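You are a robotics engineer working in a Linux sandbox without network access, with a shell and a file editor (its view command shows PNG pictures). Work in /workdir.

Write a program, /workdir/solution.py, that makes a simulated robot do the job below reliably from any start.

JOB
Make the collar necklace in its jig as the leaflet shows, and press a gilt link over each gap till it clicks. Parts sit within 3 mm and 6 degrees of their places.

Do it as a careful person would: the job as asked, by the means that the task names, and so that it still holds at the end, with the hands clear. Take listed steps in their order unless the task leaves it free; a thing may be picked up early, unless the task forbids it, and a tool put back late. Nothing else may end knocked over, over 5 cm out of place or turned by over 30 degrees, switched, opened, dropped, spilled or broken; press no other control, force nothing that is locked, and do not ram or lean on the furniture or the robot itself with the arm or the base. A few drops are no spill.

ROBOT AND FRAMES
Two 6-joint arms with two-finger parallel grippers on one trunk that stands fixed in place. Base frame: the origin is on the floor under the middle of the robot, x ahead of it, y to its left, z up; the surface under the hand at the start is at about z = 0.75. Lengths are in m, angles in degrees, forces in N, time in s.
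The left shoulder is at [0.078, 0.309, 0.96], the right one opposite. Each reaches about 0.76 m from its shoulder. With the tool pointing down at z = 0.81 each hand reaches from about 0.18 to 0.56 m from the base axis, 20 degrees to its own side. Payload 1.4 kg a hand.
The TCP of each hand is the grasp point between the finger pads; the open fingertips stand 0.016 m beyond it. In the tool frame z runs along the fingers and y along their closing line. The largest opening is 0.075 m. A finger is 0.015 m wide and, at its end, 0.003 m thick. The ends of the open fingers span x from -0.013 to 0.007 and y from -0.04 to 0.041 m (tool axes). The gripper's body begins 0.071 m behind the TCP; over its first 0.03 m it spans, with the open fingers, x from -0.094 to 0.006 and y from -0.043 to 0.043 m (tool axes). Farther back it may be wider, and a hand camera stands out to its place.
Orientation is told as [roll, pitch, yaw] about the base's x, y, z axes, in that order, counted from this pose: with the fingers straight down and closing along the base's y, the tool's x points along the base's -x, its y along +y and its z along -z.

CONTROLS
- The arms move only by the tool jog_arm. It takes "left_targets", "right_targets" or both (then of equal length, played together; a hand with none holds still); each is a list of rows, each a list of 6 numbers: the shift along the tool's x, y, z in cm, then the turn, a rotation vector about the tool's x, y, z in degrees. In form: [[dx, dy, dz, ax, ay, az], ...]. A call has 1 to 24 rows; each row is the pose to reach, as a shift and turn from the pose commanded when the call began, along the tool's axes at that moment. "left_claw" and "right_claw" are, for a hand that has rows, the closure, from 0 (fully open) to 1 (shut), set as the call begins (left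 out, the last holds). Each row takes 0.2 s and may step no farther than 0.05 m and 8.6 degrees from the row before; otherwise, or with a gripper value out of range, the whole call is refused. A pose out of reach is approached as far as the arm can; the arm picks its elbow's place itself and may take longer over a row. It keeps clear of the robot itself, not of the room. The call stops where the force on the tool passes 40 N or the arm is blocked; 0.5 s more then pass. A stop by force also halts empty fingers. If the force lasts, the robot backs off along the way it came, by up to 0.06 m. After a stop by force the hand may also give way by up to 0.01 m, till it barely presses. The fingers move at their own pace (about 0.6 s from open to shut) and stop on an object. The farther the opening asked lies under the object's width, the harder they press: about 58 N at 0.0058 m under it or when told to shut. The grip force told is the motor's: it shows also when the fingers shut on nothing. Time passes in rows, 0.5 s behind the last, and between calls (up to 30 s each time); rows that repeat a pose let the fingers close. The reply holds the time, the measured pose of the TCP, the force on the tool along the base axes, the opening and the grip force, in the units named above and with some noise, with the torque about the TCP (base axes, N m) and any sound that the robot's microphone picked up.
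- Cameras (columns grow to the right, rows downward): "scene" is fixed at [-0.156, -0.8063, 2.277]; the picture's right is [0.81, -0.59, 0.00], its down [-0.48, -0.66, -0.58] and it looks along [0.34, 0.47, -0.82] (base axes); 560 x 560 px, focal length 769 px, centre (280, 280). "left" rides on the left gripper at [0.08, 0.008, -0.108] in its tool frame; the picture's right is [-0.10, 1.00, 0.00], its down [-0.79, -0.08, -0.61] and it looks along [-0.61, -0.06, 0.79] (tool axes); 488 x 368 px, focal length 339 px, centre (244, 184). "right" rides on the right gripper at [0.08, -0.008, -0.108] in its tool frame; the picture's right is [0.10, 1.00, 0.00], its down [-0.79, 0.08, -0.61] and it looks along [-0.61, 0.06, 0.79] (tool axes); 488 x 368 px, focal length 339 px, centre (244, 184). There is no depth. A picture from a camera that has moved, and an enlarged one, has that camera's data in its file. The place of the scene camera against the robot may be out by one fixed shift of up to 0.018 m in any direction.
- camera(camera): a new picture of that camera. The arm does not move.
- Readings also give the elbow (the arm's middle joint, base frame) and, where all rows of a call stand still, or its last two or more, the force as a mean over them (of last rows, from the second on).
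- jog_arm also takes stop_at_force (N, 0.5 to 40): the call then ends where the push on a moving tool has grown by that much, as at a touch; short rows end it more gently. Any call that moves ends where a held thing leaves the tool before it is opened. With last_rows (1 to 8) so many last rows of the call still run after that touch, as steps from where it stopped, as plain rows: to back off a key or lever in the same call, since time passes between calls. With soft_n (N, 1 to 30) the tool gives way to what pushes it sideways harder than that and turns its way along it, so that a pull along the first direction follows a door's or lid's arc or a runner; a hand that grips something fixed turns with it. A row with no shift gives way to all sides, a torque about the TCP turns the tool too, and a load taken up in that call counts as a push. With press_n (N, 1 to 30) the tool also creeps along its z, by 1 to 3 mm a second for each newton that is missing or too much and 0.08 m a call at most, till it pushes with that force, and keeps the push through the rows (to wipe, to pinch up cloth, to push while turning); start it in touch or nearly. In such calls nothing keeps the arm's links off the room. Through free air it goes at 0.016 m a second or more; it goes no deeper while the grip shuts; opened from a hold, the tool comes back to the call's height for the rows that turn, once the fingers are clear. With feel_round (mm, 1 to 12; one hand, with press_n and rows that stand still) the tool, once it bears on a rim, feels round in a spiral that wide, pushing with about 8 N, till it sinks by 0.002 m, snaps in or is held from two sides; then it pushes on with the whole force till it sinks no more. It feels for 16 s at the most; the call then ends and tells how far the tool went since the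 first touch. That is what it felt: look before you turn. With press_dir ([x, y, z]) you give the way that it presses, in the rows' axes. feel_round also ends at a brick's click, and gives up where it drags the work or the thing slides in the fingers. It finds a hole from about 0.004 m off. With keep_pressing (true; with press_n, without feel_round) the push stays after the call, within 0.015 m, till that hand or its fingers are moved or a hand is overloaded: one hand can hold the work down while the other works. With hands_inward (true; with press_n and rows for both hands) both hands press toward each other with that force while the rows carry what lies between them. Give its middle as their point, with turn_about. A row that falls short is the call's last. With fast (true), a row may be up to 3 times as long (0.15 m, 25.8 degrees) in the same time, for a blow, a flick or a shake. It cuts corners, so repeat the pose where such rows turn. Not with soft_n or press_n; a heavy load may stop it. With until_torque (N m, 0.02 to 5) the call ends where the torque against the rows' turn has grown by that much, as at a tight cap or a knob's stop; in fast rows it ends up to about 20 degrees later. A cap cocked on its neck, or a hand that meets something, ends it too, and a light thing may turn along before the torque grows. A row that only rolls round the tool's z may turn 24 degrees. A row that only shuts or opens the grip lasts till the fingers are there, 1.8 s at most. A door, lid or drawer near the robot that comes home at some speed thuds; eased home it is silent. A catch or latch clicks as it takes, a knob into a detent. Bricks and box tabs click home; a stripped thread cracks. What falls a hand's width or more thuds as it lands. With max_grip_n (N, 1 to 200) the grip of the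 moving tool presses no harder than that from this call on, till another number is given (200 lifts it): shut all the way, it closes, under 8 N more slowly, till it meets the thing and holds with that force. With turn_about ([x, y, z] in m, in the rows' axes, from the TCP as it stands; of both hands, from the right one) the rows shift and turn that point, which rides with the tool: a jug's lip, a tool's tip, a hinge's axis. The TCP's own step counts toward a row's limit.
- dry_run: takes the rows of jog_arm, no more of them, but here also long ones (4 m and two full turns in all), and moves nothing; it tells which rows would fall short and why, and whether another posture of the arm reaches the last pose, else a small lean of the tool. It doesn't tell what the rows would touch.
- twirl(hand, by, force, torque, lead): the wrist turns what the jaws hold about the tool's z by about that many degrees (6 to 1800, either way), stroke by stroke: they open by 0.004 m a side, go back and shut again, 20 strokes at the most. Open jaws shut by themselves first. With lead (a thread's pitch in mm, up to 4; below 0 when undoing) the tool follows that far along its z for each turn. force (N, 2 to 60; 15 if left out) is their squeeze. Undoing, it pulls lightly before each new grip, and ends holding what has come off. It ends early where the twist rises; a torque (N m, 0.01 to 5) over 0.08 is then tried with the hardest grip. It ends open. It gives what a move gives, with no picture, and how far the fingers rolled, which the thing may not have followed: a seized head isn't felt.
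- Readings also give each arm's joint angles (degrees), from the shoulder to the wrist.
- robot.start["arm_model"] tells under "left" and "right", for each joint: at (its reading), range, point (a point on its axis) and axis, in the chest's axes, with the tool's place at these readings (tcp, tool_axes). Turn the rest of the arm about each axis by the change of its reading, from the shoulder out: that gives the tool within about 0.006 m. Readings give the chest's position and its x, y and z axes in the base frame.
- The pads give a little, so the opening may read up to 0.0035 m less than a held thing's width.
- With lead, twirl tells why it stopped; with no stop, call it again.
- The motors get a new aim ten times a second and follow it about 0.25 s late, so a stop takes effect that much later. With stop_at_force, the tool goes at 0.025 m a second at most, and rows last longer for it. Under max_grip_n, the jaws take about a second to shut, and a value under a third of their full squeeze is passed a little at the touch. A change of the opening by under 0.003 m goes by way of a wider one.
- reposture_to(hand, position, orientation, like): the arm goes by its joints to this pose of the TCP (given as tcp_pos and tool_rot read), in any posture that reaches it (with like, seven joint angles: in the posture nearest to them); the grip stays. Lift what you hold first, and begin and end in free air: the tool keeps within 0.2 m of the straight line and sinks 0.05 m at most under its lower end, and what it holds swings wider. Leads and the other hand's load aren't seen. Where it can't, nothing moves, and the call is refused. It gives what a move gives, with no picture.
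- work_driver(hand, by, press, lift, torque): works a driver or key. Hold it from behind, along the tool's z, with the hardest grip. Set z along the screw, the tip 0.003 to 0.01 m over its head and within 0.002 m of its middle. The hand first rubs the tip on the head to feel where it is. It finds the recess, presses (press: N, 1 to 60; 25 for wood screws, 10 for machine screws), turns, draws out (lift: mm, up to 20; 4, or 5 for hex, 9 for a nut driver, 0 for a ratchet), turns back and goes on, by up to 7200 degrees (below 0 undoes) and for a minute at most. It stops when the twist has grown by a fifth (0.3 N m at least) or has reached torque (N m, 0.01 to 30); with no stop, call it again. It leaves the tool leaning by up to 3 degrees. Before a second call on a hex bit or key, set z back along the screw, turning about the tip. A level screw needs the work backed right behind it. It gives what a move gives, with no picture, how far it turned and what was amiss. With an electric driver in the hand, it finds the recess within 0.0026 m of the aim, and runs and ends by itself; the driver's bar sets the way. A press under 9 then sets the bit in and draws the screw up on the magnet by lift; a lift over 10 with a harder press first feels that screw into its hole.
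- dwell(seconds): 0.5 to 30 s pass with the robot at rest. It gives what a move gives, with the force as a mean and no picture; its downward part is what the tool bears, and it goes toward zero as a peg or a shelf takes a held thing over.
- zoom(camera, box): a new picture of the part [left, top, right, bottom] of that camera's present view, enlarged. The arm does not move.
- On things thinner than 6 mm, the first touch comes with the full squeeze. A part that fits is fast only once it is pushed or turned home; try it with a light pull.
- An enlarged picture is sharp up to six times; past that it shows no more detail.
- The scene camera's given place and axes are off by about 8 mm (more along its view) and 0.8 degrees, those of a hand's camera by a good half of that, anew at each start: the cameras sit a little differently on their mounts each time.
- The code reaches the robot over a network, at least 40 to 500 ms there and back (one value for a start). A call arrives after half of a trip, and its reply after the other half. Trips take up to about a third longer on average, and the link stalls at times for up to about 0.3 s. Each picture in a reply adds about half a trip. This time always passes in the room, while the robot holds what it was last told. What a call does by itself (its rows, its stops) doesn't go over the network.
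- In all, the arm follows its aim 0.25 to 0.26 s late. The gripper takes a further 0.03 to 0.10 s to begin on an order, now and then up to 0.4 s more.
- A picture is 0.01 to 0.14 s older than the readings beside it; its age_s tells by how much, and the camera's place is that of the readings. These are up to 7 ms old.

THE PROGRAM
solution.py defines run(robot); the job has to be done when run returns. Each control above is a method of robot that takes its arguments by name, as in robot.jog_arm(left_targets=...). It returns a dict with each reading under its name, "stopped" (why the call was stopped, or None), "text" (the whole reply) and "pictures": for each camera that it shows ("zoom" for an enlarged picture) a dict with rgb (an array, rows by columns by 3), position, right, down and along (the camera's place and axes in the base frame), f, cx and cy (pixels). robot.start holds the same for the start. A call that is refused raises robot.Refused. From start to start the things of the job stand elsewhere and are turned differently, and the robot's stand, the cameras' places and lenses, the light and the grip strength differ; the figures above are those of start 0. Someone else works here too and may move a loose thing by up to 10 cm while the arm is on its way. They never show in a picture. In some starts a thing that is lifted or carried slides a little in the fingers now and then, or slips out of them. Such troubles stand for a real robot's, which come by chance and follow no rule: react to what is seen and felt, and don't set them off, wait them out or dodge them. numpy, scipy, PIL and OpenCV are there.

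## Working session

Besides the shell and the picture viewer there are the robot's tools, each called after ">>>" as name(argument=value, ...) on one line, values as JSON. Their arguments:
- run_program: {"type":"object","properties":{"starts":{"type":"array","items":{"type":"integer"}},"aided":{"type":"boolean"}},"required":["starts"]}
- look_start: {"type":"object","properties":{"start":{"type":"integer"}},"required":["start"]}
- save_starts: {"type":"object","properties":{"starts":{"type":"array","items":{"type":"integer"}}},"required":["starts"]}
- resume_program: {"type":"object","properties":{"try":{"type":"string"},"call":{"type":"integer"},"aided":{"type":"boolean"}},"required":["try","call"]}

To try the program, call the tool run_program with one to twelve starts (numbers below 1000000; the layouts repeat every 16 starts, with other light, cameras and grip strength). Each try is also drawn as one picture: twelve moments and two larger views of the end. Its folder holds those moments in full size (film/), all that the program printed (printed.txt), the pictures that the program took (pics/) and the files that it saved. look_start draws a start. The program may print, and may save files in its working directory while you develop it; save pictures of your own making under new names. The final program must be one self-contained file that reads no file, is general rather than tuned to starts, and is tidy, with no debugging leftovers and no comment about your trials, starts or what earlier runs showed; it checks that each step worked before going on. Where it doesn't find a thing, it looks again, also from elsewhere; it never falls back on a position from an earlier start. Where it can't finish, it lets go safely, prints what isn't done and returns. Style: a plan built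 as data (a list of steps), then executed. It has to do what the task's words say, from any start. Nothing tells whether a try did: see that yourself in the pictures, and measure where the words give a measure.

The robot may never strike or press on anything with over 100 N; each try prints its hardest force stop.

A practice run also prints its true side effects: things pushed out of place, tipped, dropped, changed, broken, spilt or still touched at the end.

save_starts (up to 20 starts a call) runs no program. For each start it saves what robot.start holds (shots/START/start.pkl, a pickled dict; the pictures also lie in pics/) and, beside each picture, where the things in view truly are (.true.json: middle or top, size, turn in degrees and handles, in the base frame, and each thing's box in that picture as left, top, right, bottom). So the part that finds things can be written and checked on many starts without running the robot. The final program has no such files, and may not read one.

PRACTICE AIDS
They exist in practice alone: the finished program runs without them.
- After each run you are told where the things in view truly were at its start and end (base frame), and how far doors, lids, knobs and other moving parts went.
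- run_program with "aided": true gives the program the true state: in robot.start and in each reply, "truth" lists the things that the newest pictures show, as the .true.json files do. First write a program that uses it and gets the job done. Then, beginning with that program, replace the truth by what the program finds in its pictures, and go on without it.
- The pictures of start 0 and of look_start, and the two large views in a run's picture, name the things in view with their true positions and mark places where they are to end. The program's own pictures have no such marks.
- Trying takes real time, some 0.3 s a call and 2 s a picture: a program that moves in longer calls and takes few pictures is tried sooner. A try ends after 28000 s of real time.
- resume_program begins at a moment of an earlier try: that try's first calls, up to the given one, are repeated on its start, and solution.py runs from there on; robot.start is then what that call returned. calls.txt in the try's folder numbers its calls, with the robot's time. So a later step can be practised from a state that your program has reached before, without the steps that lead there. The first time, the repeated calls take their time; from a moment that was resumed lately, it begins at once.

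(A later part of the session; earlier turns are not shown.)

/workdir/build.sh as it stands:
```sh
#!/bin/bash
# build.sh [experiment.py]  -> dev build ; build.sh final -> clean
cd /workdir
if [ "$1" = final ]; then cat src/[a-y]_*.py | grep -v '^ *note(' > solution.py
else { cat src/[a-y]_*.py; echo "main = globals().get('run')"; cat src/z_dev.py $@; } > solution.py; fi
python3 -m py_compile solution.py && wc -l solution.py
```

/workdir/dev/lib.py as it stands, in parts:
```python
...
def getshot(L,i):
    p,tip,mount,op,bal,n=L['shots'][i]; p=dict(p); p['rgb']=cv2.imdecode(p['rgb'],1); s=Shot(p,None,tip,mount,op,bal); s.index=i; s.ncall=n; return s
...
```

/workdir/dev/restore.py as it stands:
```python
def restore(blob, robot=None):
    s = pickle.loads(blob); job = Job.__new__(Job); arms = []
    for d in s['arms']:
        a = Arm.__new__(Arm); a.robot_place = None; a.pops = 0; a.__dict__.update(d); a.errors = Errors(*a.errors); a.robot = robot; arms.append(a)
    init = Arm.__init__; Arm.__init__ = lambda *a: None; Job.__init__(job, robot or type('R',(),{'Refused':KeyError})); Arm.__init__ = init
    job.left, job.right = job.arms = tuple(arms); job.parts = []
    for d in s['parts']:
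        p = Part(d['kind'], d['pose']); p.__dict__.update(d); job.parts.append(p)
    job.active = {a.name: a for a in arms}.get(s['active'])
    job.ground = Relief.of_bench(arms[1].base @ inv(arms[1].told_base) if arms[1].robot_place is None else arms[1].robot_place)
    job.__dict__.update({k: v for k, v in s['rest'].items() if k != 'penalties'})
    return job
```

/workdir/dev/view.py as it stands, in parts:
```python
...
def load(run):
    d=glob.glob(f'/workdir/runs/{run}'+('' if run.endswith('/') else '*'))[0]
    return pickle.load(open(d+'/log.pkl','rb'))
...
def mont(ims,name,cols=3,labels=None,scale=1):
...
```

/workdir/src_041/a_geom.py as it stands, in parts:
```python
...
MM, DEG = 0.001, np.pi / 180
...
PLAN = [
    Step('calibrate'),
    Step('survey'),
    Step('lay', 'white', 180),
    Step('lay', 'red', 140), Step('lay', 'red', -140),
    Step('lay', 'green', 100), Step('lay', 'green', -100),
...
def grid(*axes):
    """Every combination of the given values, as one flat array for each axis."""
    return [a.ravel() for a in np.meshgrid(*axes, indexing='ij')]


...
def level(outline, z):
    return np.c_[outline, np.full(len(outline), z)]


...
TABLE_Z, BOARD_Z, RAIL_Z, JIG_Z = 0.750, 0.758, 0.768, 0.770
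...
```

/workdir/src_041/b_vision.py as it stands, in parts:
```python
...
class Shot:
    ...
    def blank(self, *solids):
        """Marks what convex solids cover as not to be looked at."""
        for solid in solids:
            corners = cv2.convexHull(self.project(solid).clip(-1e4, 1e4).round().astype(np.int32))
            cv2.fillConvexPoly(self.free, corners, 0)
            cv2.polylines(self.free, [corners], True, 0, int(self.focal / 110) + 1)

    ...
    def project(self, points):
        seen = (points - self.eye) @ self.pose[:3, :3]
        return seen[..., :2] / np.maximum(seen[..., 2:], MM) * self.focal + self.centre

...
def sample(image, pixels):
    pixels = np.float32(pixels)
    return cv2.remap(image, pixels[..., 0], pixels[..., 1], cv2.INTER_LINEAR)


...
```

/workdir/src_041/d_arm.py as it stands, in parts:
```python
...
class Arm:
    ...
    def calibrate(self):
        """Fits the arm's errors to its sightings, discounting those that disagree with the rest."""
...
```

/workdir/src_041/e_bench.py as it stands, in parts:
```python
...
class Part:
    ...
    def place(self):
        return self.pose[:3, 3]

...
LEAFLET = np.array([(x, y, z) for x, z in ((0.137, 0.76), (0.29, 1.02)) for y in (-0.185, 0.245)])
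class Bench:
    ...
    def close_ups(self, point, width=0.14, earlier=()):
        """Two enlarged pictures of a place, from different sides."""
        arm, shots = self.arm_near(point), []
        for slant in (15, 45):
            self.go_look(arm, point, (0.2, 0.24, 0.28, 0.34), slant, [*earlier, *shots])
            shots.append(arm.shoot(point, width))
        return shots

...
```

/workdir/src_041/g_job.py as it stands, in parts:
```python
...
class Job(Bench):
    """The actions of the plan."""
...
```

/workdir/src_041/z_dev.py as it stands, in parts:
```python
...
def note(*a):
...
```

View /workdir/pics/a.png

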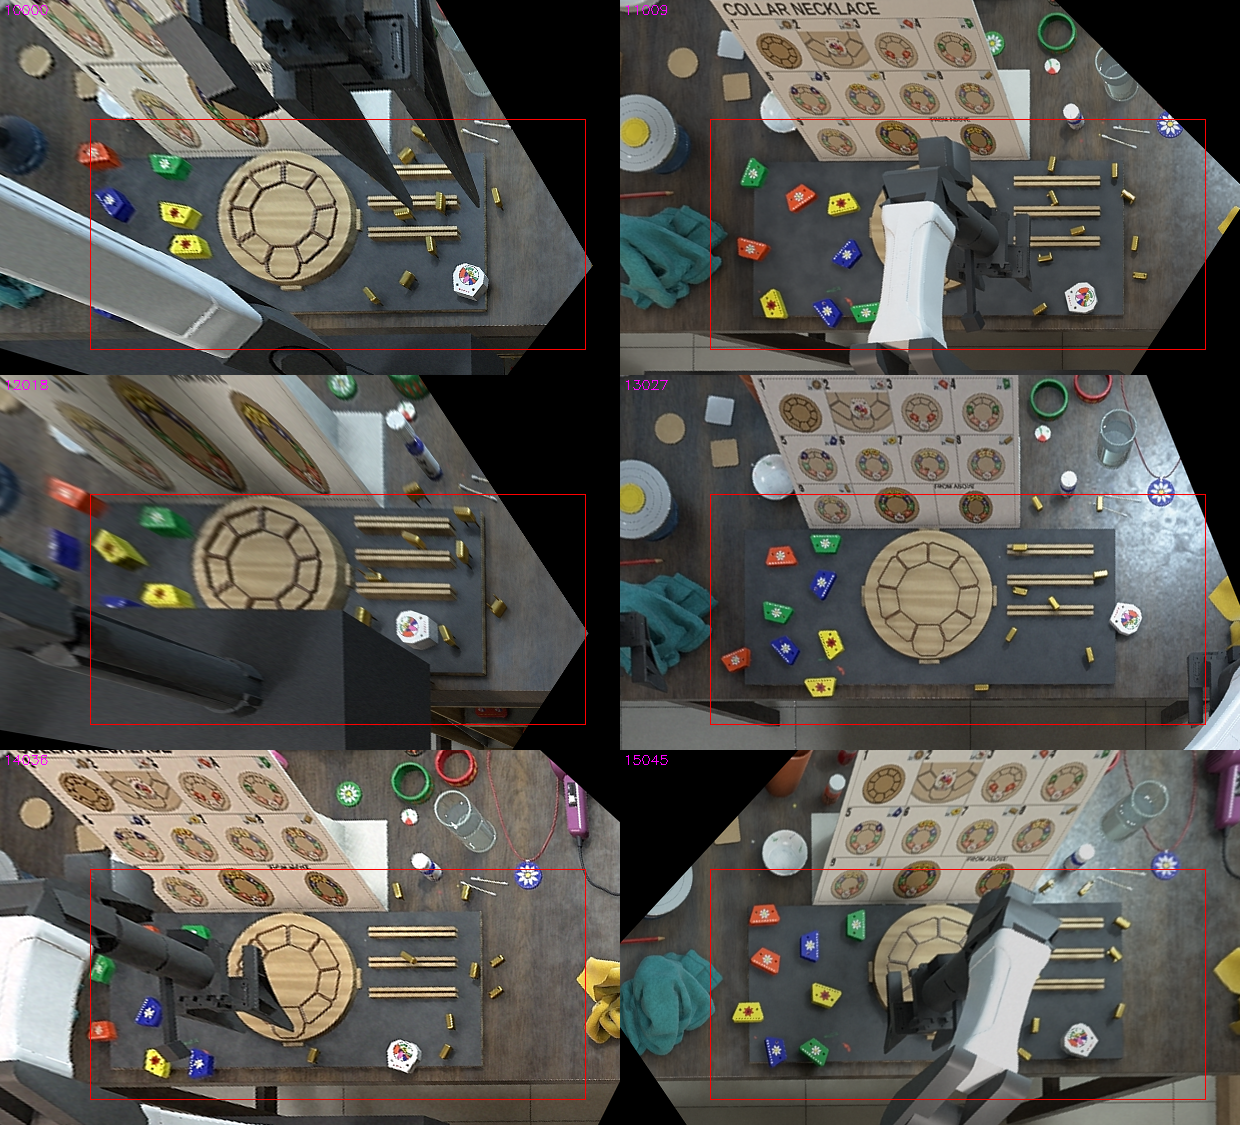

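```bash
cd /workdir && sed -n 1,135p solution.py; cat src/z_dev.py; cat dev/x_bud.py; ls runs/*/log.pkl | tail -70 | tr '\n' ' '
```

```text
"""Makes the collar necklace in its jig: nine plaques into their pockets, nine links over the gaps.

All work is planned in the work frame: the base frame's height, but with its origin under the jig's
middle and the big pocket toward -x. Each arm learns where it stands in that frame from pictures of
the jig. Poses are 4 x 4 matrices, lengths are metres and angles are radians.
"""
import contextlib
import copy
import itertools
from collections import Counter, namedtuple

import cv2
import numpy as np
from numpy.linalg import inv, norm
from scipy.optimize import least_squares
from scipy.spatial.transform import Rotation

MM, DEG = 0.001, np.pi / 180
X, Y, Z = 0, 1, 2
UP = np.array([0.0, 0.0, 1.0])

# ---------------------------------------------------------------------------------------- the plan

Step = namedtuple('Step', 'action kind bearing', defaults=(None, None))

# The leaflet's order. Bearings are degrees round the jig's middle; the big pocket is at 180.
PLAN = [
    Step('calibrate'),
    Step('survey'),
    Step('lay', 'white', 180),
    Step('lay', 'red', 140), Step('lay', 'red', -140),
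    Step('lay', 'green', 100), Step('lay', 'green', -100),
    Step('lay', 'blue', 60), Step('lay', 'blue', -60),
    Step('lay', 'yellow', 20), Step('lay', 'yellow', -20),
    Step('inspect'),
    Step('survey'),
    *(Step('join', 'link', gap) for gap in (160, 120, 80, 40, 0, -40, -80, -120, -160)),
    Step('secure'),
    Step('withdraw'),
]


class Setback(Exception):
    """An action did not turn out as meant; the step may be tried again."""


# ---------------------------------------------------------------------------------------- geometry

def turn(axis, angle):
    """Pose, or array of poses, turned about a coordinate axis."""
    angle = np.asarray(angle, float)
    pose = np.zeros(angle.shape + (4, 4)) + np.eye(4)
    i, j = (axis + 1) % 3, (axis + 2) % 3
    pose[..., i, i] = pose[..., j, j] = np.cos(angle)
    pose[..., j, i], pose[..., i, j] = np.sin(angle), -np.sin(angle)
    return pose


def shift(x=0.0, y=0.0, z=0.0):
    """Pose, or array of poses, shifted along the coordinate axes."""
    offset = np.stack(np.broadcast_arrays(x, y, z), -1)
    pose = np.zeros(offset.shape[:-1] + (4, 4)) + np.eye(4)
    pose[..., :3, 3] = offset
    return pose


def carried(pose, points):
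    """Points given in a pose's own frame, in the outer frame."""
    return points @ pose[..., :3, :3].swapaxes(-1, -2) + pose[..., None, :3, 3]


def nudged(pose, motion):
    """The pose shifted by motion[:3] and turned about its own origin by the vector motion[3:]."""
    result = shift(*(pose[:3, 3] + motion[:3]))
    result[:3, :3] = Rotation.from_rotvec(motion[3:6]).as_matrix() @ pose[:3, :3]
    return result


def yawed(pose, angle):
    """The pose turned about the vertical through its own origin."""
    return nudged(pose, np.r_[0, 0, 0, angle * UP])


def motion_between(start, end):
    """The motion, or array of motions, with which nudged() takes start to end."""
    spin = Rotation.from_matrix(end[..., :3, :3] @ start[..., :3, :3].swapaxes(-1, -2)).as_rotvec()
    return np.concatenate([end[..., :3, 3] - start[..., :3, 3], spin], -1)


def unit(vectors):
    return vectors / np.maximum(norm(vectors, axis=-1, keepdims=True), 1e-12)


def ramp(value, zero, one):
    return np.clip((value - zero) / (one - zero), 0, 1)


def grid(*axes):
    """Every combination of the given values, as one flat array for each axis."""
    return [a.ravel() for a in np.meshgrid(*axes, indexing='ij')]


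def spread(along_mm, about_deg):
    """Standard deviations of a pose, from millimetres and degrees."""
    return np.r_[np.full(3, MM) * along_mm, np.full(3, DEG) * about_deg]


def mirrored(half_mm):
    half = np.array(half_mm) * MM
    return np.r_[half, half[::-1] * [-1, 1]]


def rectangle(x0, x1, y0, y1):
    return np.array([[x0, y0], [x1, y0], [x1, y1], [x0, y1]])


def lattice(x0, x1, y0, y1):
    """Points some 4 cm apart all over a rectangle, row by row from y0 to y1."""
    y, x = grid(*(np.linspace(a, b, int(abs(b - a) / 0.04) + 1) for a, b in ((y0, y1), (x0, x1))))
    return np.c_[x, y]


def circle(radius, count=12):
    angle = np.arange(count) * 2 * np.pi / count
    return radius * np.c_[np.cos(angle), np.sin(angle)]


def widened(outline, margin):
    """A convex, anticlockwise outline with all its edges moved outward."""
    normal = unit(np.roll(outline, -1, 0) - outline)[:, ::-1] * [1, -1]
    before = np.roll(normal, 1, 0)
    return outline + margin * (normal + before) / (1 + (normal * before).sum(1))[:, None]


def level(outline, z):
# ===== DEV LOGGING
import pickle, time, traceback
np.set_printoptions(linewidth=200, suppress=True, precision=1)
LOG = dict(calls=[], shots=[], notes=[], fits=[], states=[])
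def mm(v): return np.r_[v[:3] / MM, v[3:] / DEG]
import re
JS={0:(.461,0),1:(.461,-.05),2:(.361,-.1),3:(.511,0),4:(.461,-.1),5:(.511,0),6:(.411,0),7:(.511,-.05),8:(.461,.05),9:(.361,-.05),10:(.411,0),11:(.511,.05),12:(.461,.05),13:(.461,0),14:(.511,-.05)}
G = {}; CAP = 1700
def jigpos():
    b = G['job']; J = np.r_[-(b.left.errors.base[:2] + b.right.errors.base[:2]) / 2, 0]
    return ((J - [.011, 0, 0]) / .05).round() * .05 + [.011, 0, 0]
def versus(kind, fit):
    T = fit.pose; P = (T @ shift(z=-.004 * (kind == 'link')))[:3, 3]
    s = f"share {fit.share:.2f}/{fit.in_sight} at {(T[:3, 3] / MM).round(1)} tilt {np.arccos(T[2, 2].clip(-1, 1)) / DEG:.0f}"
    tr = [t for t in G['spy'].truth or [] if ('link' if kind == 'link' else 'plaque') in t['name']]
    if tr:
        t = min(tr, key=lambda t: norm(t['centre'] - jigpos() - P)); m = 180 if kind == 'link' else 360
        s += f" err {((P + jigpos() - t['centre']) / MM).round(1)} yaw {(np.arctan2(T[1, 0], T[0, 0]) / DEG - t['yaw'] + 20 * T[2, 2] * (kind == 'link') + m / 2) % m - m / 2:.1f} truetilt {t['tilt']}"
    return s
def describe(m):
    g = GRASPS[m.part.kind]; a, b = m.part.pose @ g.tip[m.grasp], m.goal @ g.tip[m.grasp]
    return f"from {(m.part.place / MM).round()} up {m.part.pose[2, 2]:.2f} cost {m.cost:.1f} {m.arm.name} g{m.grasp} w{g.width[m.grasp] / MM:.0f}+{m.spare / MM:.0f} p{np.arcsin(a[2, 0]) / DEG:.0f}>{np.arcsin(b[2, 0]) / DEG:.0f} " + (f'SKEW{m.skew / DEG:.0f} ' if m.skew else '') + ('final' if m.final else f"via {(m.goal[:3, 3] / MM).round()} up {m.goal[2, 2]:.2f}")
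def snapshot(job):
    return dict(arms=[{k: (tuple(v) if k == 'errors' else v) for k, v in vars(a).items() if k != 'robot'} for a in job.arms],
                parts=[dict(vars(p)) for p in job.parts], active=job.active and job.active.name,
                rest={k: v for k, v in vars(job).items() if k not in ('arms', 'left', 'right', 'parts', 'active', 'ground', 'held', 'robot', 'troubles', 'last_move')})
def note(*a):
    if isinstance(a[0], Job):
        G['job'] = a[0]; LOG['states'].append((len(LOG['calls']), tuple(a[1]), pickle.dumps(snapshot(a[0]))))
        a = ('STEP', *a[1], 'cpu', round(time.process_time()))
    if isinstance(a[0], dict):
        odd = [l for l in a[0]['text'].split('\n') if not re.match('clock|left_|right_|chest|truth|\\w+ joints allow|stopped|stops so far', l)]
        if not odd and not a[0]['stopped']: return
        a = ('REPLY', a[0]['stopped'], odd, a[0][a[1].name + '_wrist_force'])
    LOG['notes'].append(f"[{len(LOG['calls'])}/{len(LOG['shots'])}] " + ' '.join(str(x) for x in a))
class Spy:
    def __init__(s, robot):
        s.robot = robot; s.start = robot.start; s.Refused = robot.Refused; LOG['start'] = robot.start; s.truth = robot.start.get('truth'); G['spy'] = s
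    def __getattr__(s, name):
        def call(**k):
            assert len(LOG['calls']) < CAP
            r = getattr(s.robot, name)(**k)
            if r.get('truth'): s.truth = r['truth']
            LOG['calls'].append((name, k, {a: b for a, b in r.items() if a != 'pictures'})); s.last = r
            return r
        return call
_shot_init = Shot.__init__
def _init(s, picture, posture, tip, mount, opening, balance):
    _shot_init(s, picture, posture, tip, mount, opening, balance); s.index = len(LOG['shots'])
    p = dict(picture); p['rgb'] = cv2.imencode('.png', picture['rgb'])[1]
    LOG['shots'].append((p, tip, mount, opening, balance, len(LOG['calls'])))
Shot.__init__ = _init
_refine = refine
def refine(guess, doubt, shots, find_edges, reaches_mm):
    f = _refine(guess, doubt, shots, find_edges, reaches_mm)
    import sys
    fr = sys._getframe(1); kind = fr.f_locals.get('kind') if fr.f_code.co_name == 'fit_part' else None
    who = (fr.f_back if kind else fr).f_code.co_name
    LOG['fits'].append(dict(who=who, kind=kind, shots=[s.index for s in shots], cams=[s.pose for s in shots], guess=guess, pose=f.pose, matched=f.matched, n=f.in_sight))
    return f
def dump():
    pickle.dump(LOG, open('log.pkl', 'wb')); open('notes.txt', 'w').write(re.sub(' +', ' ', '\n'.join(LOG['notes'])) + '\n')
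def run(robot):
    try: main(Spy(robot))
    except Exception: note(traceback.format_exc()); print(traceback.format_exc()[-400:])
    finally: dump()
_pl = Arm.pluck
def pluck(self, *a):
    P = np.array([.188, -.345, .755])
    self.shoot(P, 0.16); note('PIC open')
    _pl(self, *a)
    self.shoot(P, 0.16); note('PIC shut')
Arm.pluck = pluck
def main(robot):
    job = Job(robot); note(job, PLAN[0]); job.calibrate(); note(job, PLAN[1])
    P = np.array([.188, -.345, .757])
    job.examine('link', P); note('PIC before')
    move = job.choose('link', -40); job.pick(move); arm = job.active
    arm.shoot(P, 0.16); note('PIC lifted')
    job.put_aside(move)
    job.close_ups(P); note('PIC after')
    job.withdraw()
runs/022_start34/log.pkl runs/022_start44/log.pkl runs/022_start45/log.pkl runs/022_start46/log.pkl runs/026_start105/log.pkl runs/026_start111/log.pkl runs/026_start112/log.pkl runs/026_start114/log.pkl runs/026_start126/log.pkl runs/026_start141/log.pkl runs/026_start149/log.pkl runs/026_start44/log.pkl runs/027_start11/log.pkl runs/027_start12/log.pkl runs/027_start50/log.pkl runs/028_start13/log.pkl runs/028_start15/log.pkl runs/028_start31/log.pkl runs/028_start49/log.pkl runs/028_start50/log.pkl runs/028_start51/log.pkl runs/028_start52/log.pkl runs/028_start53/log.pkl runs/028_start55/log.pkl runs/028_start57/log.pkl runs/028_start66/log.pkl runs/028_start82/log.pkl runs/029_start51/log.pkl runs/029_start67/log.pkl runs/029_start68/log.pkl runs/029_start70/log.pkl runs/029_start72/log.pkl runs/029_start73/log.pkl runs/029_start74/log.pkl runs/029_start75/log.pkl runs/029_start78/log.pkl runs/029_start82/log.pkl runs/035_start327/log.pkl runs/035_start343/log.pkl runs/035_start359/log.pkl runs/035_start375/log.pkl runs/035_start391/log.pkl runs/035_start407/log.pkl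 runs/035_start423/log.pkl runs/035_start439/log.pkl runs/038_start55/log.pkl runs/039_start327/log.pkl runs/039_start343/log.pkl runs/039_start359/log.pkl runs/039_start375/log.pkl runs/039_start391/log.pkl runs/039_start407/log.pkl runs/039_start423/log.pkl runs/039_start439/log.pkl runs/039_start455/log.pkl runs/039_start471/log.pkl runs/039_start487/log.pkl runs/039_start8647/log.pkl runs/040_start327/log.pkl runs/040_start391/log.pkl runs/040_start423/log.pkl runs/040_start503/log.pkl runs/040_start519/log.pkl runs/040_start535/log.pkl runs/040_start551/log.pkl runs/040_start567/log.pkl runs/040_start583/log.pkl runs/040_start599/log.pkl runs/040_start615/log.pkl runs/040_start631/log.pkl 
```

```bash
cd /workdir && cat > dev/x_out.py <<'E'
def main(robot):
    job = Job(robot); note(job, PLAN[0]); job.calibrate(); note(job, PLAN[1])
    for P in ((.246,-.23),(.24,-.32),(.225,-.41),(.21,.39),(.13,.46)):
        P = np.r_[P, .755]
        try:
            s = job.close_ups(P, .25); s += job.close_ups(P, .25, s)
            note('VIEWS', *P[:2], *[x.index for x in s])
        except Setback as e: note('FAIL', P, e)
E
./build.sh dev/x_out.py
```

```text
1939 solution.py
```

>>> run_program(starts=[14036,13027,15045,12018], aided=false)

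```text
start 14036: the program ran to its end; ended at 223 s after 111 calls; force stops 0; side effects: none; picture: runs/042_start14036/film.png
truly, at the start (base frame, m): centre plaque middle [0.305, -0.32, 0.763], turned -106.0 degrees; painted plaque middle [0.359, 0.278, 0.762], turned 89.0 degrees; painted plaque middle [0.547, 0.09, 0.763], turned 90.0 degrees; painted plaque middle [0.291, 0.08, 0.763], turned -6.0 degrees; painted plaque middle [0.479, 0.09, 0.763], turned 90.0 degrees; painted plaque middle [0.298, 0.166, 0.763], turned 173.0 degrees; painted plaque middle [0.392, 0.178, 0.763], turned -27.0 degrees; painted plaque middle [0.48, 0.276, 0.762], turned -37.0 degrees; gilt link middle [0.634, -0.31, 0.758], turned 34.0 degrees; gilt link middle [0.629, -0.445, 0.758], turned 7.0 degrees; gilt link middle [0.496, -0.502, 0.758], turned 104.0 degrees; gilt link middle [0.311, -0.408, 0.766], turned 170.0 degrees; gilt link middle [0.37, -0.418, 0.766], turned -153.0 degrees; gilt link middle [0.434, -0.499, 0.758], turned -75.0 degrees; gilt link middle [0.305, -0.147, 0.766], turned 2.0 degrees; gilt link middle [0.471, -0.466, 0.766], turned 9.0 degrees
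truly, at the end (base frame, m): centre plaque middle [0.305, -0.32, 0.763], turned -106.0 degrees; painted plaque middle [0.359, 0.278, 0.762], turned 89.0 degrees; painted plaque middle [0.547, 0.09, 0.763], turned 90.0 degrees; painted plaque middle [0.291, 0.08, 0.763], turned -6.0 degrees; painted plaque middle [0.479, 0.09, 0.763], turned 90.0 degrees; painted plaque middle [0.392, 0.178, 0.763], turned -27.0 degrees; painted plaque middle [0.48, 0.276, 0.762], turned -37.0 degrees; painted plaque middle [0.547, 0.19, 0.763], turned 90.0 degrees; gilt link middle [0.634, -0.31, 0.758], turned 34.0 degrees; gilt link middle [0.629, -0.445, 0.758], turned 7.0 degrees; gilt link middle [0.496, -0.502, 0.758], turned 104.0 degrees; gilt link middle [0.311, -0.408, 0.766], turned 170.0 degrees; gilt link middle [0.37, -0.418, 0.766], turned -153.0 degrees; gilt link middle [0.434, -0.499, 0.758], turned -75.0 degrees; gilt link middle [0.471, -0.466, 0.766], turned 9.0 degrees; gilt link middle [0.496, -0.338, 0.768], turned 78.0 degrees

start 13027: the program ran to its end; ended at 227 s after 111 calls; force stops 0; side effects: none; picture: runs/042_start13027/film.png
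truly, at the start (base frame, m): centre plaque middle [0.466, -0.39, 0.76], turned 156.0 degrees; painted plaque middle [0.383, 0.381, 0.761], turned -73.0 degrees; painted plaque middle [0.612, 0.203, 0.763], turned -90.0 degrees; painted plaque middle [0.405, 0.282, 0.763], turned 42.0 degrees; painted plaque middle [0.331, 0.214, 0.762], turned -87.0 degrees; painted plaque middle [0.417, 0.192, 0.763], turned 21.0 degrees; painted plaque middle [0.535, 0.21, 0.763], turned 152.0 degrees; painted plaque middle [0.476, 0.3, 0.763], turned -104.0 degrees; painted plaque middle [0.588, 0.292, 0.763], turned 94.0 degrees; gilt link middle [0.601, -0.18, 0.768], turned -70.0 degrees; gilt link middle [0.693, -0.214, 0.758], turned 50.0 degrees; gilt link middle [0.692, -0.338, 0.758], turned -160.0 degrees; gilt link middle [0.491, -0.246, 0.768], turned 54.0 degrees; gilt link middle [0.519, -0.18, 0.766], turned 58.0 degrees; gilt link middle [0.431, -0.163, 0.766], turned -13.0 degrees; gilt link middle [0.391, -0.317, 0.766], turned 34.0 degrees
truly, at the end (base frame, m): centre plaque middle [0.466, -0.39, 0.76], turned 156.0 degrees; painted plaque middle [0.383, 0.381, 0.761], turned -73.0 degrees; painted plaque middle [0.612, 0.203, 0.763], turned -90.0 degrees; painted plaque middle [0.405, 0.282, 0.763], turned 42.0 degrees; painted plaque middle [0.331, 0.214, 0.762], turned -87.0 degrees; painted plaque middle [0.417, 0.192, 0.763], turned 21.0 degrees; painted plaque middle [0.535, 0.21, 0.763], turned 152.0 degrees; painted plaque middle [0.476, 0.3, 0.763], turned -104.0 degrees; painted plaque middle [0.588, 0.292, 0.763], turned 94.0 degrees; gilt link middle [0.601, -0.18, 0.768], turned -70.0 degrees; gilt link middle [0.693, -0.214, 0.758],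 turned 50.0 degrees; gilt link middle [0.692, -0.338, 0.758], turned -160.0 degrees; gilt link middle [0.491, -0.246, 0.768], turned 54.0 degrees; gilt link middle [0.519, -0.18, 0.766], turned 58.0 degrees; gilt link middle [0.431, -0.163, 0.766], turned -13.0 degrees; gilt link middle [0.391, -0.317, 0.766], turned 34.0 degrees

start 15045: the program ran to its end; ended at 218 s after 111 calls; force stops 0; side effects: none; picture: runs/042_start15045/film.png
truly, at the start (base frame, m): centre plaque middle [0.37, -0.277, 0.763], turned -36.0 degrees; painted plaque middle [0.535, 0.335, 0.763], turned 63.0 degrees; painted plaque middle [0.601, 0.16, 0.763], turned 179.0 degrees; painted plaque middle [0.356, 0.319, 0.763], turned 11.0 degrees; painted plaque middle [0.433, 0.372, 0.763], turned 85.0 degrees; painted plaque middle [0.463, 0.223, 0.763], turned -109.0 degrees; painted plaque middle [0.561, 0.251, 0.763], turned 180.0 degrees; painted plaque middle [0.355, 0.241, 0.763], turned 52.0 degrees; painted plaque middle [0.624, 0.34, 0.763], turned 93.0 degrees; gilt link middle [0.597, -0.358, 0.766], turned 77.0 degrees; gilt link middle [0.671, -0.216, 0.764], turned 109.0 degrees; gilt link middle [0.674, -0.299, 0.758], turned 117.0 degrees; gilt link middle [0.35, -0.088, 0.766], turned 79.0 degrees; gilt link middle [0.487, -0.179, 0.768], turned -39.0 degrees; gilt link middle [0.537, -0.345, 0.764], turned -140.0 degrees; gilt link middle [0.425, -0.351, 0.766], turned -180.0 degrees
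truly, at the end (base frame, m): centre plaque middle [0.37, -0.277, 0.763], turned -36.0 degrees; painted plaque middle [0.535, 0.335, 0.763], turned 63.0 degrees; painted plaque middle [0.601, 0.16, 0.763], turned 179.0 degrees; painted plaque middle [0.356, 0.319, 0.763], turned 11.0 degrees; painted plaque middle [0.433, 0.372, 0.763], turned 85.0 degrees; painted plaque middle [0.463, 0.223, 0.763], turned -109.0 degrees; painted plaque middle [0.624, 0.34, 0.763], turned 93.0 degrees; gilt link middle [0.597, -0.358, 0.766], turned 77.0 degrees; gilt link middle [0.671, -0.216, 0.764], turned 109.0 degrees; gilt link middle [0.674, -0.299, 0.758], turned 117.0 degrees; gilt link middle [0.35, -0.088, 0.766], turned 79.0 degrees; gilt link middle [0.487, -0.179, 0.768], turned -39.0 degrees; gilt link middle [0.537, -0.345, 0.764], turned -140.0 degrees; gilt link middle [0.425, -0.351, 0.766], turned -180.0 degrees; gilt link middle [0.398, -0.186, 0.766], turned -165.0 degrees; gilt link middle [0.343, -0.163, 0.766], turned -106.0 degrees

start 12018: the program ran to its end; ended at 248 s after 116 calls; force stops 0; side effects: none; picture: runs/042_start12018/film.png
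truly, at the start (base frame, m): centre plaque middle [0.258, -0.36, 0.763], turned 1.0 degrees; painted plaque middle [0.447, 0.09, 0.763], turned 90.0 degrees; painted plaque middle [0.281, 0.178, 0.763], turned 157.0 degrees; painted plaque middle [0.392, 0.177, 0.763], turned -138.0 degrees; painted plaque middle [0.311, 0.09, 0.763], turned 90.0 degrees; painted plaque middle [0.394, 0.279, 0.762], turned -35.0 degrees; painted plaque middle [0.487, 0.247, 0.763], turned -112.0 degrees; gilt link middle [0.515, -0.355, 0.758], turned -46.0 degrees; gilt link middle [0.46, -0.459, 0.766], turned -75.0 degrees; gilt link middle [0.412, -0.367, 0.766], turned -90.0 degrees; gilt link middle [0.313, -0.499, 0.758], turned 124.0 degrees; gilt link middle [0.392, -0.454, 0.766], turned -162.0 degrees; gilt link middle [0.241, -0.424, 0.766], turned 41.0 degrees; gilt link middle [0.272, -0.273, 0.766], turned 10.0 degrees; gilt link middle [0.352, -0.284, 0.766], turned -110.0 degrees; necklace jig middle [0.361, -0.1, 0.765], turned -90.0 degrees
truly, at the end (base frame, m): centre plaque middle [0.258, -0.36, 0.763], turned 1.0 degrees; painted plaque middle [0.447, 0.09, 0.763], turned 90.0 degrees; painted plaque middle [0.281, 0.178, 0.763], turned 157.0 degrees; painted plaque middle [0.392, 0.177, 0.763], turned -138.0 degrees; painted plaque middle [0.311, 0.09, 0.763], turned 90.0 degrees; painted plaque middle [0.394, 0.279, 0.762], turned -35.0 degrees; painted plaque middle [0.179, -0.075, 0.761], turned -91.0 degrees; painted plaque middle [0.487, 0.247, 0.763], turned -112.0 degrees; gilt link middle [0.515, -0.355, 0.758], turned -46.0 degrees; gilt link middle [0.46, -0.459, 0.766], turned -75.0 degrees; gilt link middle [0.412, -0.367, 0.766], turned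 -90.0 degrees; gilt link middle [0.313, -0.499, 0.758], turned 124.0 degrees; gilt link middle [0.392, -0.454, 0.766], turned -162.0 degrees; gilt link middle [0.241, -0.424, 0.766], turned 41.0 degrees; gilt link middle [0.175, -0.356, 0.758], turned -89.0 degrees; gilt link middle [0.272, -0.273, 0.766], turned 10.0 degrees
```

```bash
cd /workdir/dev && grep -h -e VIEWS -e FAIL ../runs/042_*/notes.txt | head -30; cat > t101.py <<'E'
from lib import *
def views(s):
    L=pickle.load(open(f'/workdir/runs/042_start{s}/log.pkl','rb'))
    for n in L['notes']:
        if 'VIEWS' in n:
            w=n.split()[2:]; yield np.array(w[:2],float),[getshot(L,int(i)) for i in w[2:]]
if __name__=='__main__':
  ims=[];lab=[]
  for s in sys.argv[1:]:
    for P,shots in views(s):
        t=np.arange(90,-91,-1)*MM
        plane=level(np.array(grid(t,t)).T+P,TABLE_Z).reshape(181,181,3)
        for sh in shots:
            ims.append(sample(sh.rgb,sh.project(plane)).clip(0,255).astype(np.uint8)); lab.append('')
  mont(ims,'a',8,lab,1)
E
python3 t101.py 14036 13027 15045
```

```text
[82/34] VIEWS 0.246 -0.23 30 31 32 33
[91/38] VIEWS 0.24 -0.32 34 35 36 37
[99/42] VIEWS 0.225 -0.41 38 39 40 41
[108/46] VIEWS 0.21 0.39 42 43 44 45
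[116/50] VIEWS 0.13 0.46 46 47 48 49
[78/34] VIEWS 0.246 -0.23 30 31 32 33
[86/38] VIEWS 0.24 -0.32 34 35 36 37
[94/42] VIEWS 0.225 -0.41 38 39 40 41
[103/46] VIEWS 0.21 0.39 42 43 44 45
[111/50] VIEWS 0.13 0.46 46 47 48 49
[78/34] VIEWS 0.246 -0.23 30 31 32 33
[86/38] VIEWS 0.24 -0.32 34 35 36 37
[94/42] VIEWS 0.225 -0.41 38 39 40 41
[103/46] VIEWS 0.21 0.39 42 43 44 45
[111/50] VIEWS 0.13 0.46 46 47 48 49
[78/34] VIEWS 0.246 -0.23 30 31 32 33
[86/38] VIEWS 0.24 -0.32 34 35 36 37
[94/42] VIEWS 0.225 -0.41 38 39 40 41
[103/46] VIEWS 0.21 0.39 42 43 44 45
[111/50] VIEWS 0.13 0.46 46 47 48 49
```

View /workdir/pics/a.png

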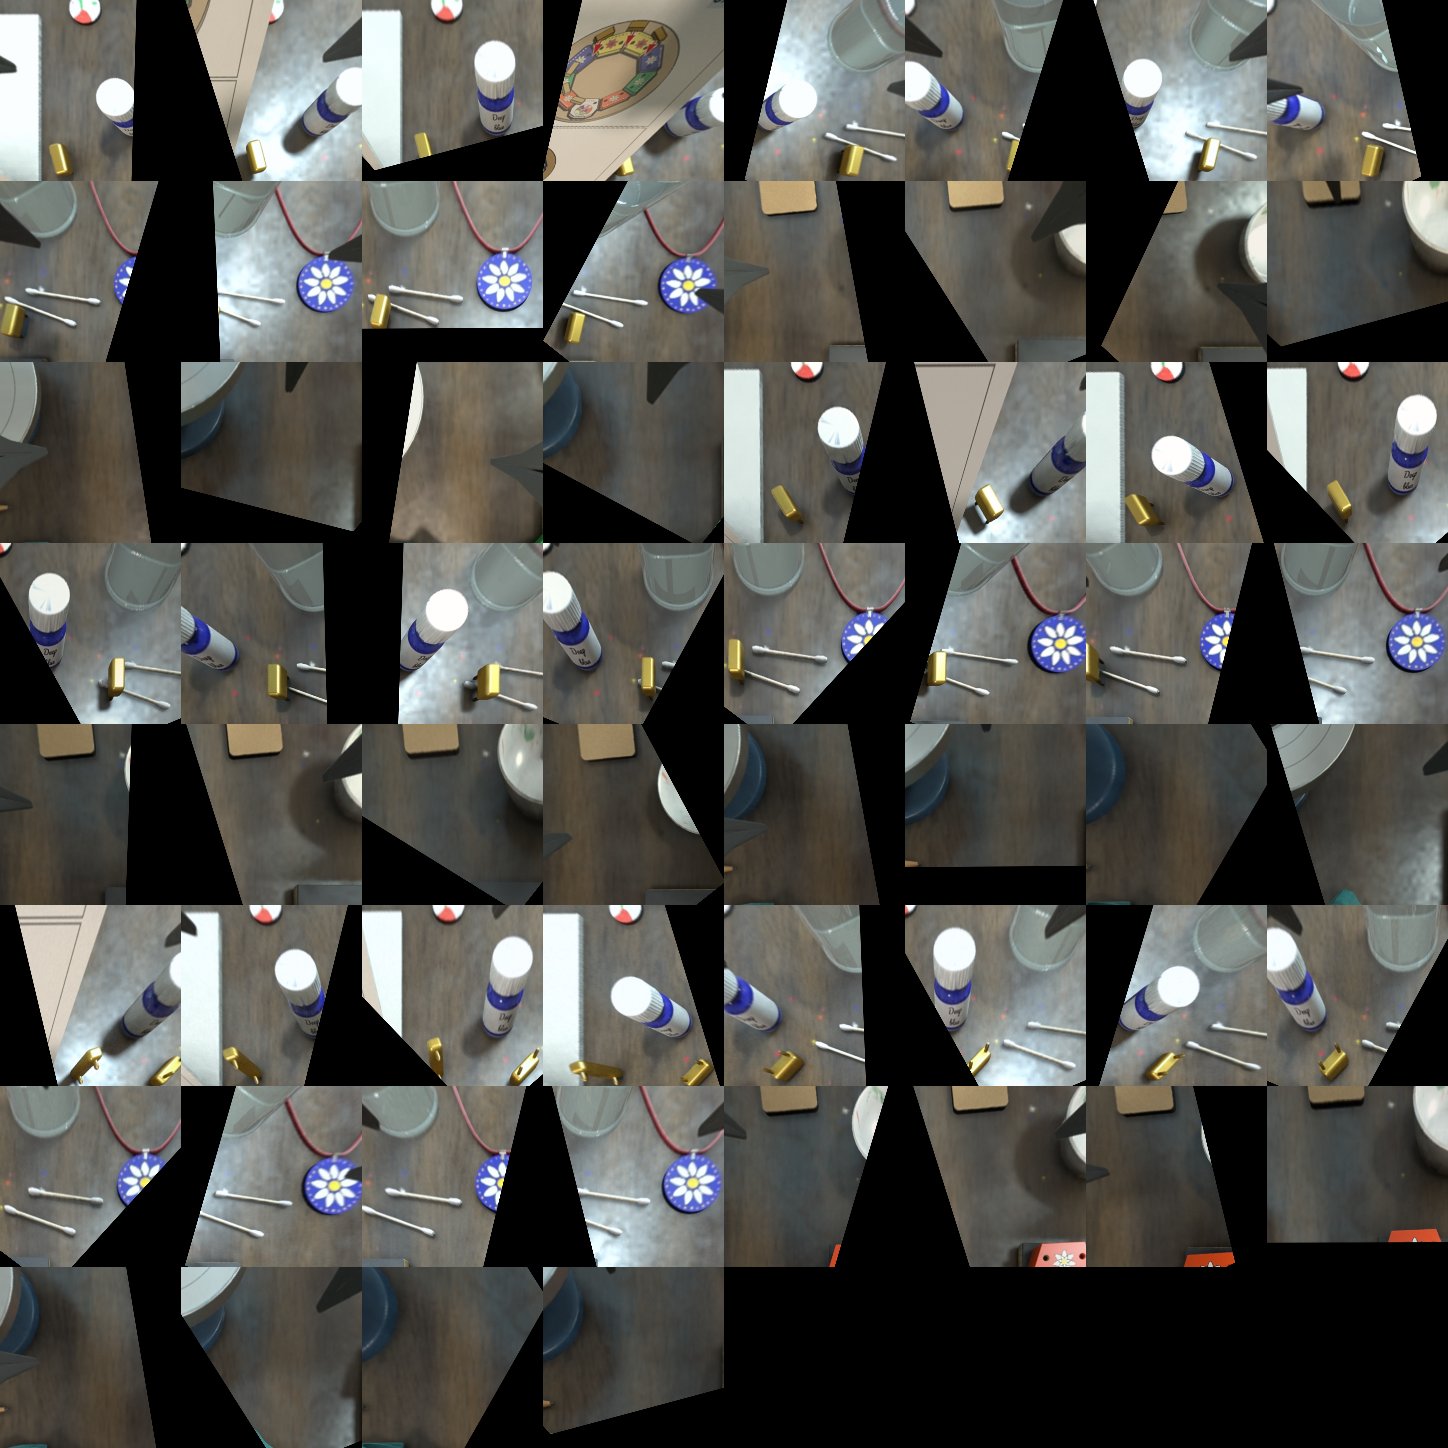

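```bash
cd /workdir/dev && cat > t102.py <<'E'
from t101 import *
from scipy import ndimage
def disc(r): return cv2.getStructuringElement(cv2.MORPH_ELLIPSE,(2*r+1,)*2)
def bare_table(place, shots, thr):
    t=np.arange(90,-91,-1)*MM
    plane=level(np.array(grid(t,t)).T+place[:2],TABLE_Z).reshape(181,181,3)
    beside=norm(plane[...,:2]-place[:2],axis=2)<0.025
    votes=0; outs=[]
    for shot in shots:
        shot.blank(LEAFLET)
        pixels=shot.project(plane).clip(-1e4,1e4)
        tone=cv2.GaussianBlur(np.log(sample(shot.rgb,pixels)+15),(0,0),1)
        hue=tone-tone.mean(2,keepdims=True)
        rough=np.maximum(norm(np.gradient(tone.mean(2)),axis=0),2*norm(np.gradient(hue,axis=(0,1)),axis=0).max(2))>thr
        rough|=sample(shot.free,pixels)<.99
        labels,_=ndimage.label(rough,np.ones((3,3)))
        rough&=np.bincount(labels.ravel())[labels]>50
        labels,_=ndimage.label(cv2.erode(np.uint8(~rough),disc(4)))
        counts=np.bincount(labels[beside]); counts[0]=0
        o=cv2.dilate(np.uint8((labels==counts.argmax())&(labels>0)),disc(4)); votes+=o; outs.append(o)
    return plane,votes,outs
ims=[];lab=[]
for s in (14036,13027,15045,12018):
    for P,shots in views(s):
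        for thr in (.03,.045):
            plane,v,outs=bare_table(P,shots,thr)
            im=np.ma.median(np.ma.masked_equal([sample(sh.rgb,sh.project(plane)) for sh in shots],0),0).filled(0).clip(0,255)
            im[v<2]=im[v<2]*.6+[100,0,0]
            ims.append(im.astype(np.uint8)); lab.append('')
mont(ims,'a',8,lab,1)
E
python3 t102.py
```

```text
(no output)
```

View /workdir/pics/a.png

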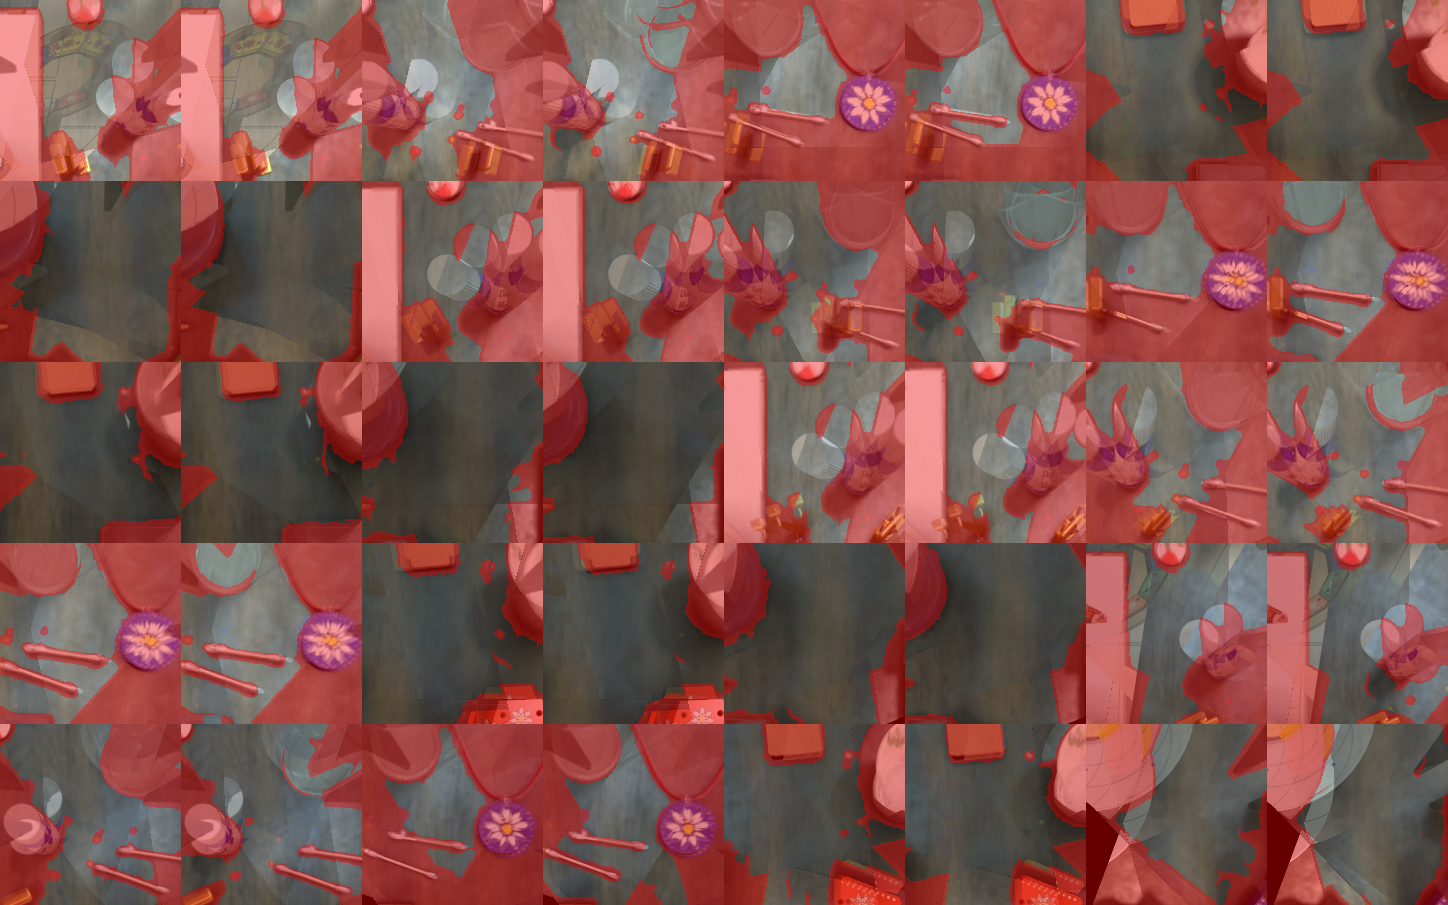

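```bash
cd /workdir/dev && cat ed.py; grep -n "self.ground\|note(" ../src/e_bench.py ../src/g_job.py | cut -c1-170; grep -n "def likely_spots" ../src/*.py; grep -n "LEAFLET\|ndimage" ../src/*.py; sed -n 135,150p ../solution_041.py
```

```text
def sub(f,*pairs):
    import glob
    p=glob.glob('/workdir/src/'+f+'_*.py')[0]; s=open(p).read()
    for a,b in zip(pairs[::2],pairs[1::2]):
        assert s.count(a)==1,(s.count(a),a); s=s.replace(a,b)
    open(p,'w').write(s)
../src/e_bench.py:41:        self.ground = None
../src/e_bench.py:44:        return self.ground.with_parts(part for part in self.parts if part is not without)
../src/e_bench.py:48:        return self.ground.with_parts(self.parts, floor=BOARD_Z + 0.02)
../src/e_bench.py:53:        if self.ground is None:
../src/e_bench.py:73:                self.ground = Relief.of_bench(arm.base @ inv(arm.told_base))
../src/e_bench.py:77:                tips, _ = arm.viewpoints(JIG[:3, 3], self.ground, (0.22, 0.28, 0.35, 0.43), (5, 20, 35, 45, 55),
../src/e_bench.py:82:                arm.travel(tried[-1], self.ground)
../src/e_bench.py:88:            note(arm.name, mm(arm.errors.base), arm.errors.joints / DEG, np.std([mm(motion_between(JIG, arm.tip_at(q) @ arm.camera_mount @ K)) for q,
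../src/e_bench.py:92:        self.ground = Relief.of_bench(place)
../src/e_bench.py:93:        note('place', mm(motion_between(np.eye(4), place)))
../src/e_bench.py:122:        tips, views = arm.viewpoints(JIG[:3, 3], self.ground, (0.2, 0.22, 0.25, 0.3), (20, 30, 40, 50, 60),
../src/e_bench.py:125:        arm.travel(arm.joints_for(tips[cost.argmin()]), self.ground)
../src/e_bench.py:182:            shares = [colour_share(part.kind, part.pose, shot, self.ground.hides) for shot in shots]
../src/e_bench.py:184:                note('gone', part.kind, part.pose[:3, 3] / MM, shares)
../src/e_bench.py:203:            note('examine', kind, (point / MM).round(), versus(kind, fits[-1]))
../src/e_bench.py:208:        inside_another = relief.gap(fit.pose[:3, 3]) < min(self.ground.gap(fit.pose[:3, 3]), 0)
../src/e_bench.py:218:        chances = np.where(self.ground.height(places, 4) > JIG_Z + 0.01, 0, 2)
../src/e_bench.py:240:            leads = likely_spots(kind, shots, self.ground, self.hints) if self.missing()[kind] else []
../src/g_job.py:49:                note('MOVE', kind, bearing, describe(move))
../src/g_job.py:71:        note('hover', mm(motion_between(part.pose, fit.pose)), versus(part.kind, fit))
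../src/g_job.py:78:        note('at grasp', mm(motion_between(tip, arm.tip)))
../src/g_job.py:85:        note('gripped', round(arm.opening / MM, 1), mm(motion_between(tip, arm.tip)))
../src/g_job.py:108:        note('hold', mm(motion_between(before, fit.pose)), versus(kind, fit._replace(pose=shot.tip @ fit.pose)))
../src/g_job.py:148:        between_rails = self.ground.height(meant.place, 4) - meant.bottom > 3 * MM
../src/g_job.py:199:        note('jig', mm(motion_between(JIG, fit.pose)), round(fit.matched), fit.in_sight)
../src/g_job.py:214:        note('over', mm(motion_between(shift(*way_in) @ tip, arm.tip)))
../src/g_job.py:221:        note('SEAT', mm(motion_between(np.eye(4), inv(seat) @ fit.pose)), versus(kind, fit))
../src/g_job.py:244:        note('down', mm(motion_between(shift(*4 * MM * outward) @ tip, arm.tip)))
../src/g_job.py:266:        note('down', mm(motion_between(tip, arm.tip)))
../src/g_job.py:278:                note('pressed', mm(motion_between(start, arm.tip)))
../src/g_job.py:292:        note('tamp', bearing, arm.name, costs.min())
../src/g_job.py:365:                note('SETBACK', *step, trouble, '' if isinstance(trouble, Setback) else traceback.format_exc())
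../src/g_job.py:377:        note(job, step)
../src/b_vision.py:317:def likely_spots(kind, shots, relief, hints):
../src/e_bench.py:29:LEAFLET = np.array([(x, y, z) for x, z in ((0.137, 0.76), (0.29, 1.02)) for y in (-0.185, 0.245)])
../src/e_bench.py:228:            shot.blank(LEAFLET)
def level(outline, z):
    return np.c_[outline, np.full(len(outline), z)]


def along_edges(corners, pitch):
    """Points spread over the edges of a closed polygon, and the edge's direction at each."""
    edges = np.roll(corners, -1, 0) - corners
    ends = np.cumsum(norm(edges, axis=1))
    run = np.arange(pitch / 2, ends[-1], pitch)
    index = np.searchsorted(ends, run)
    direction = unit(edges)[index]
    return (corners + edges)[index] - direction * (ends[index] - run)[:, None], direction


# ----------------------------------------------------------------------------------------- the kit
```

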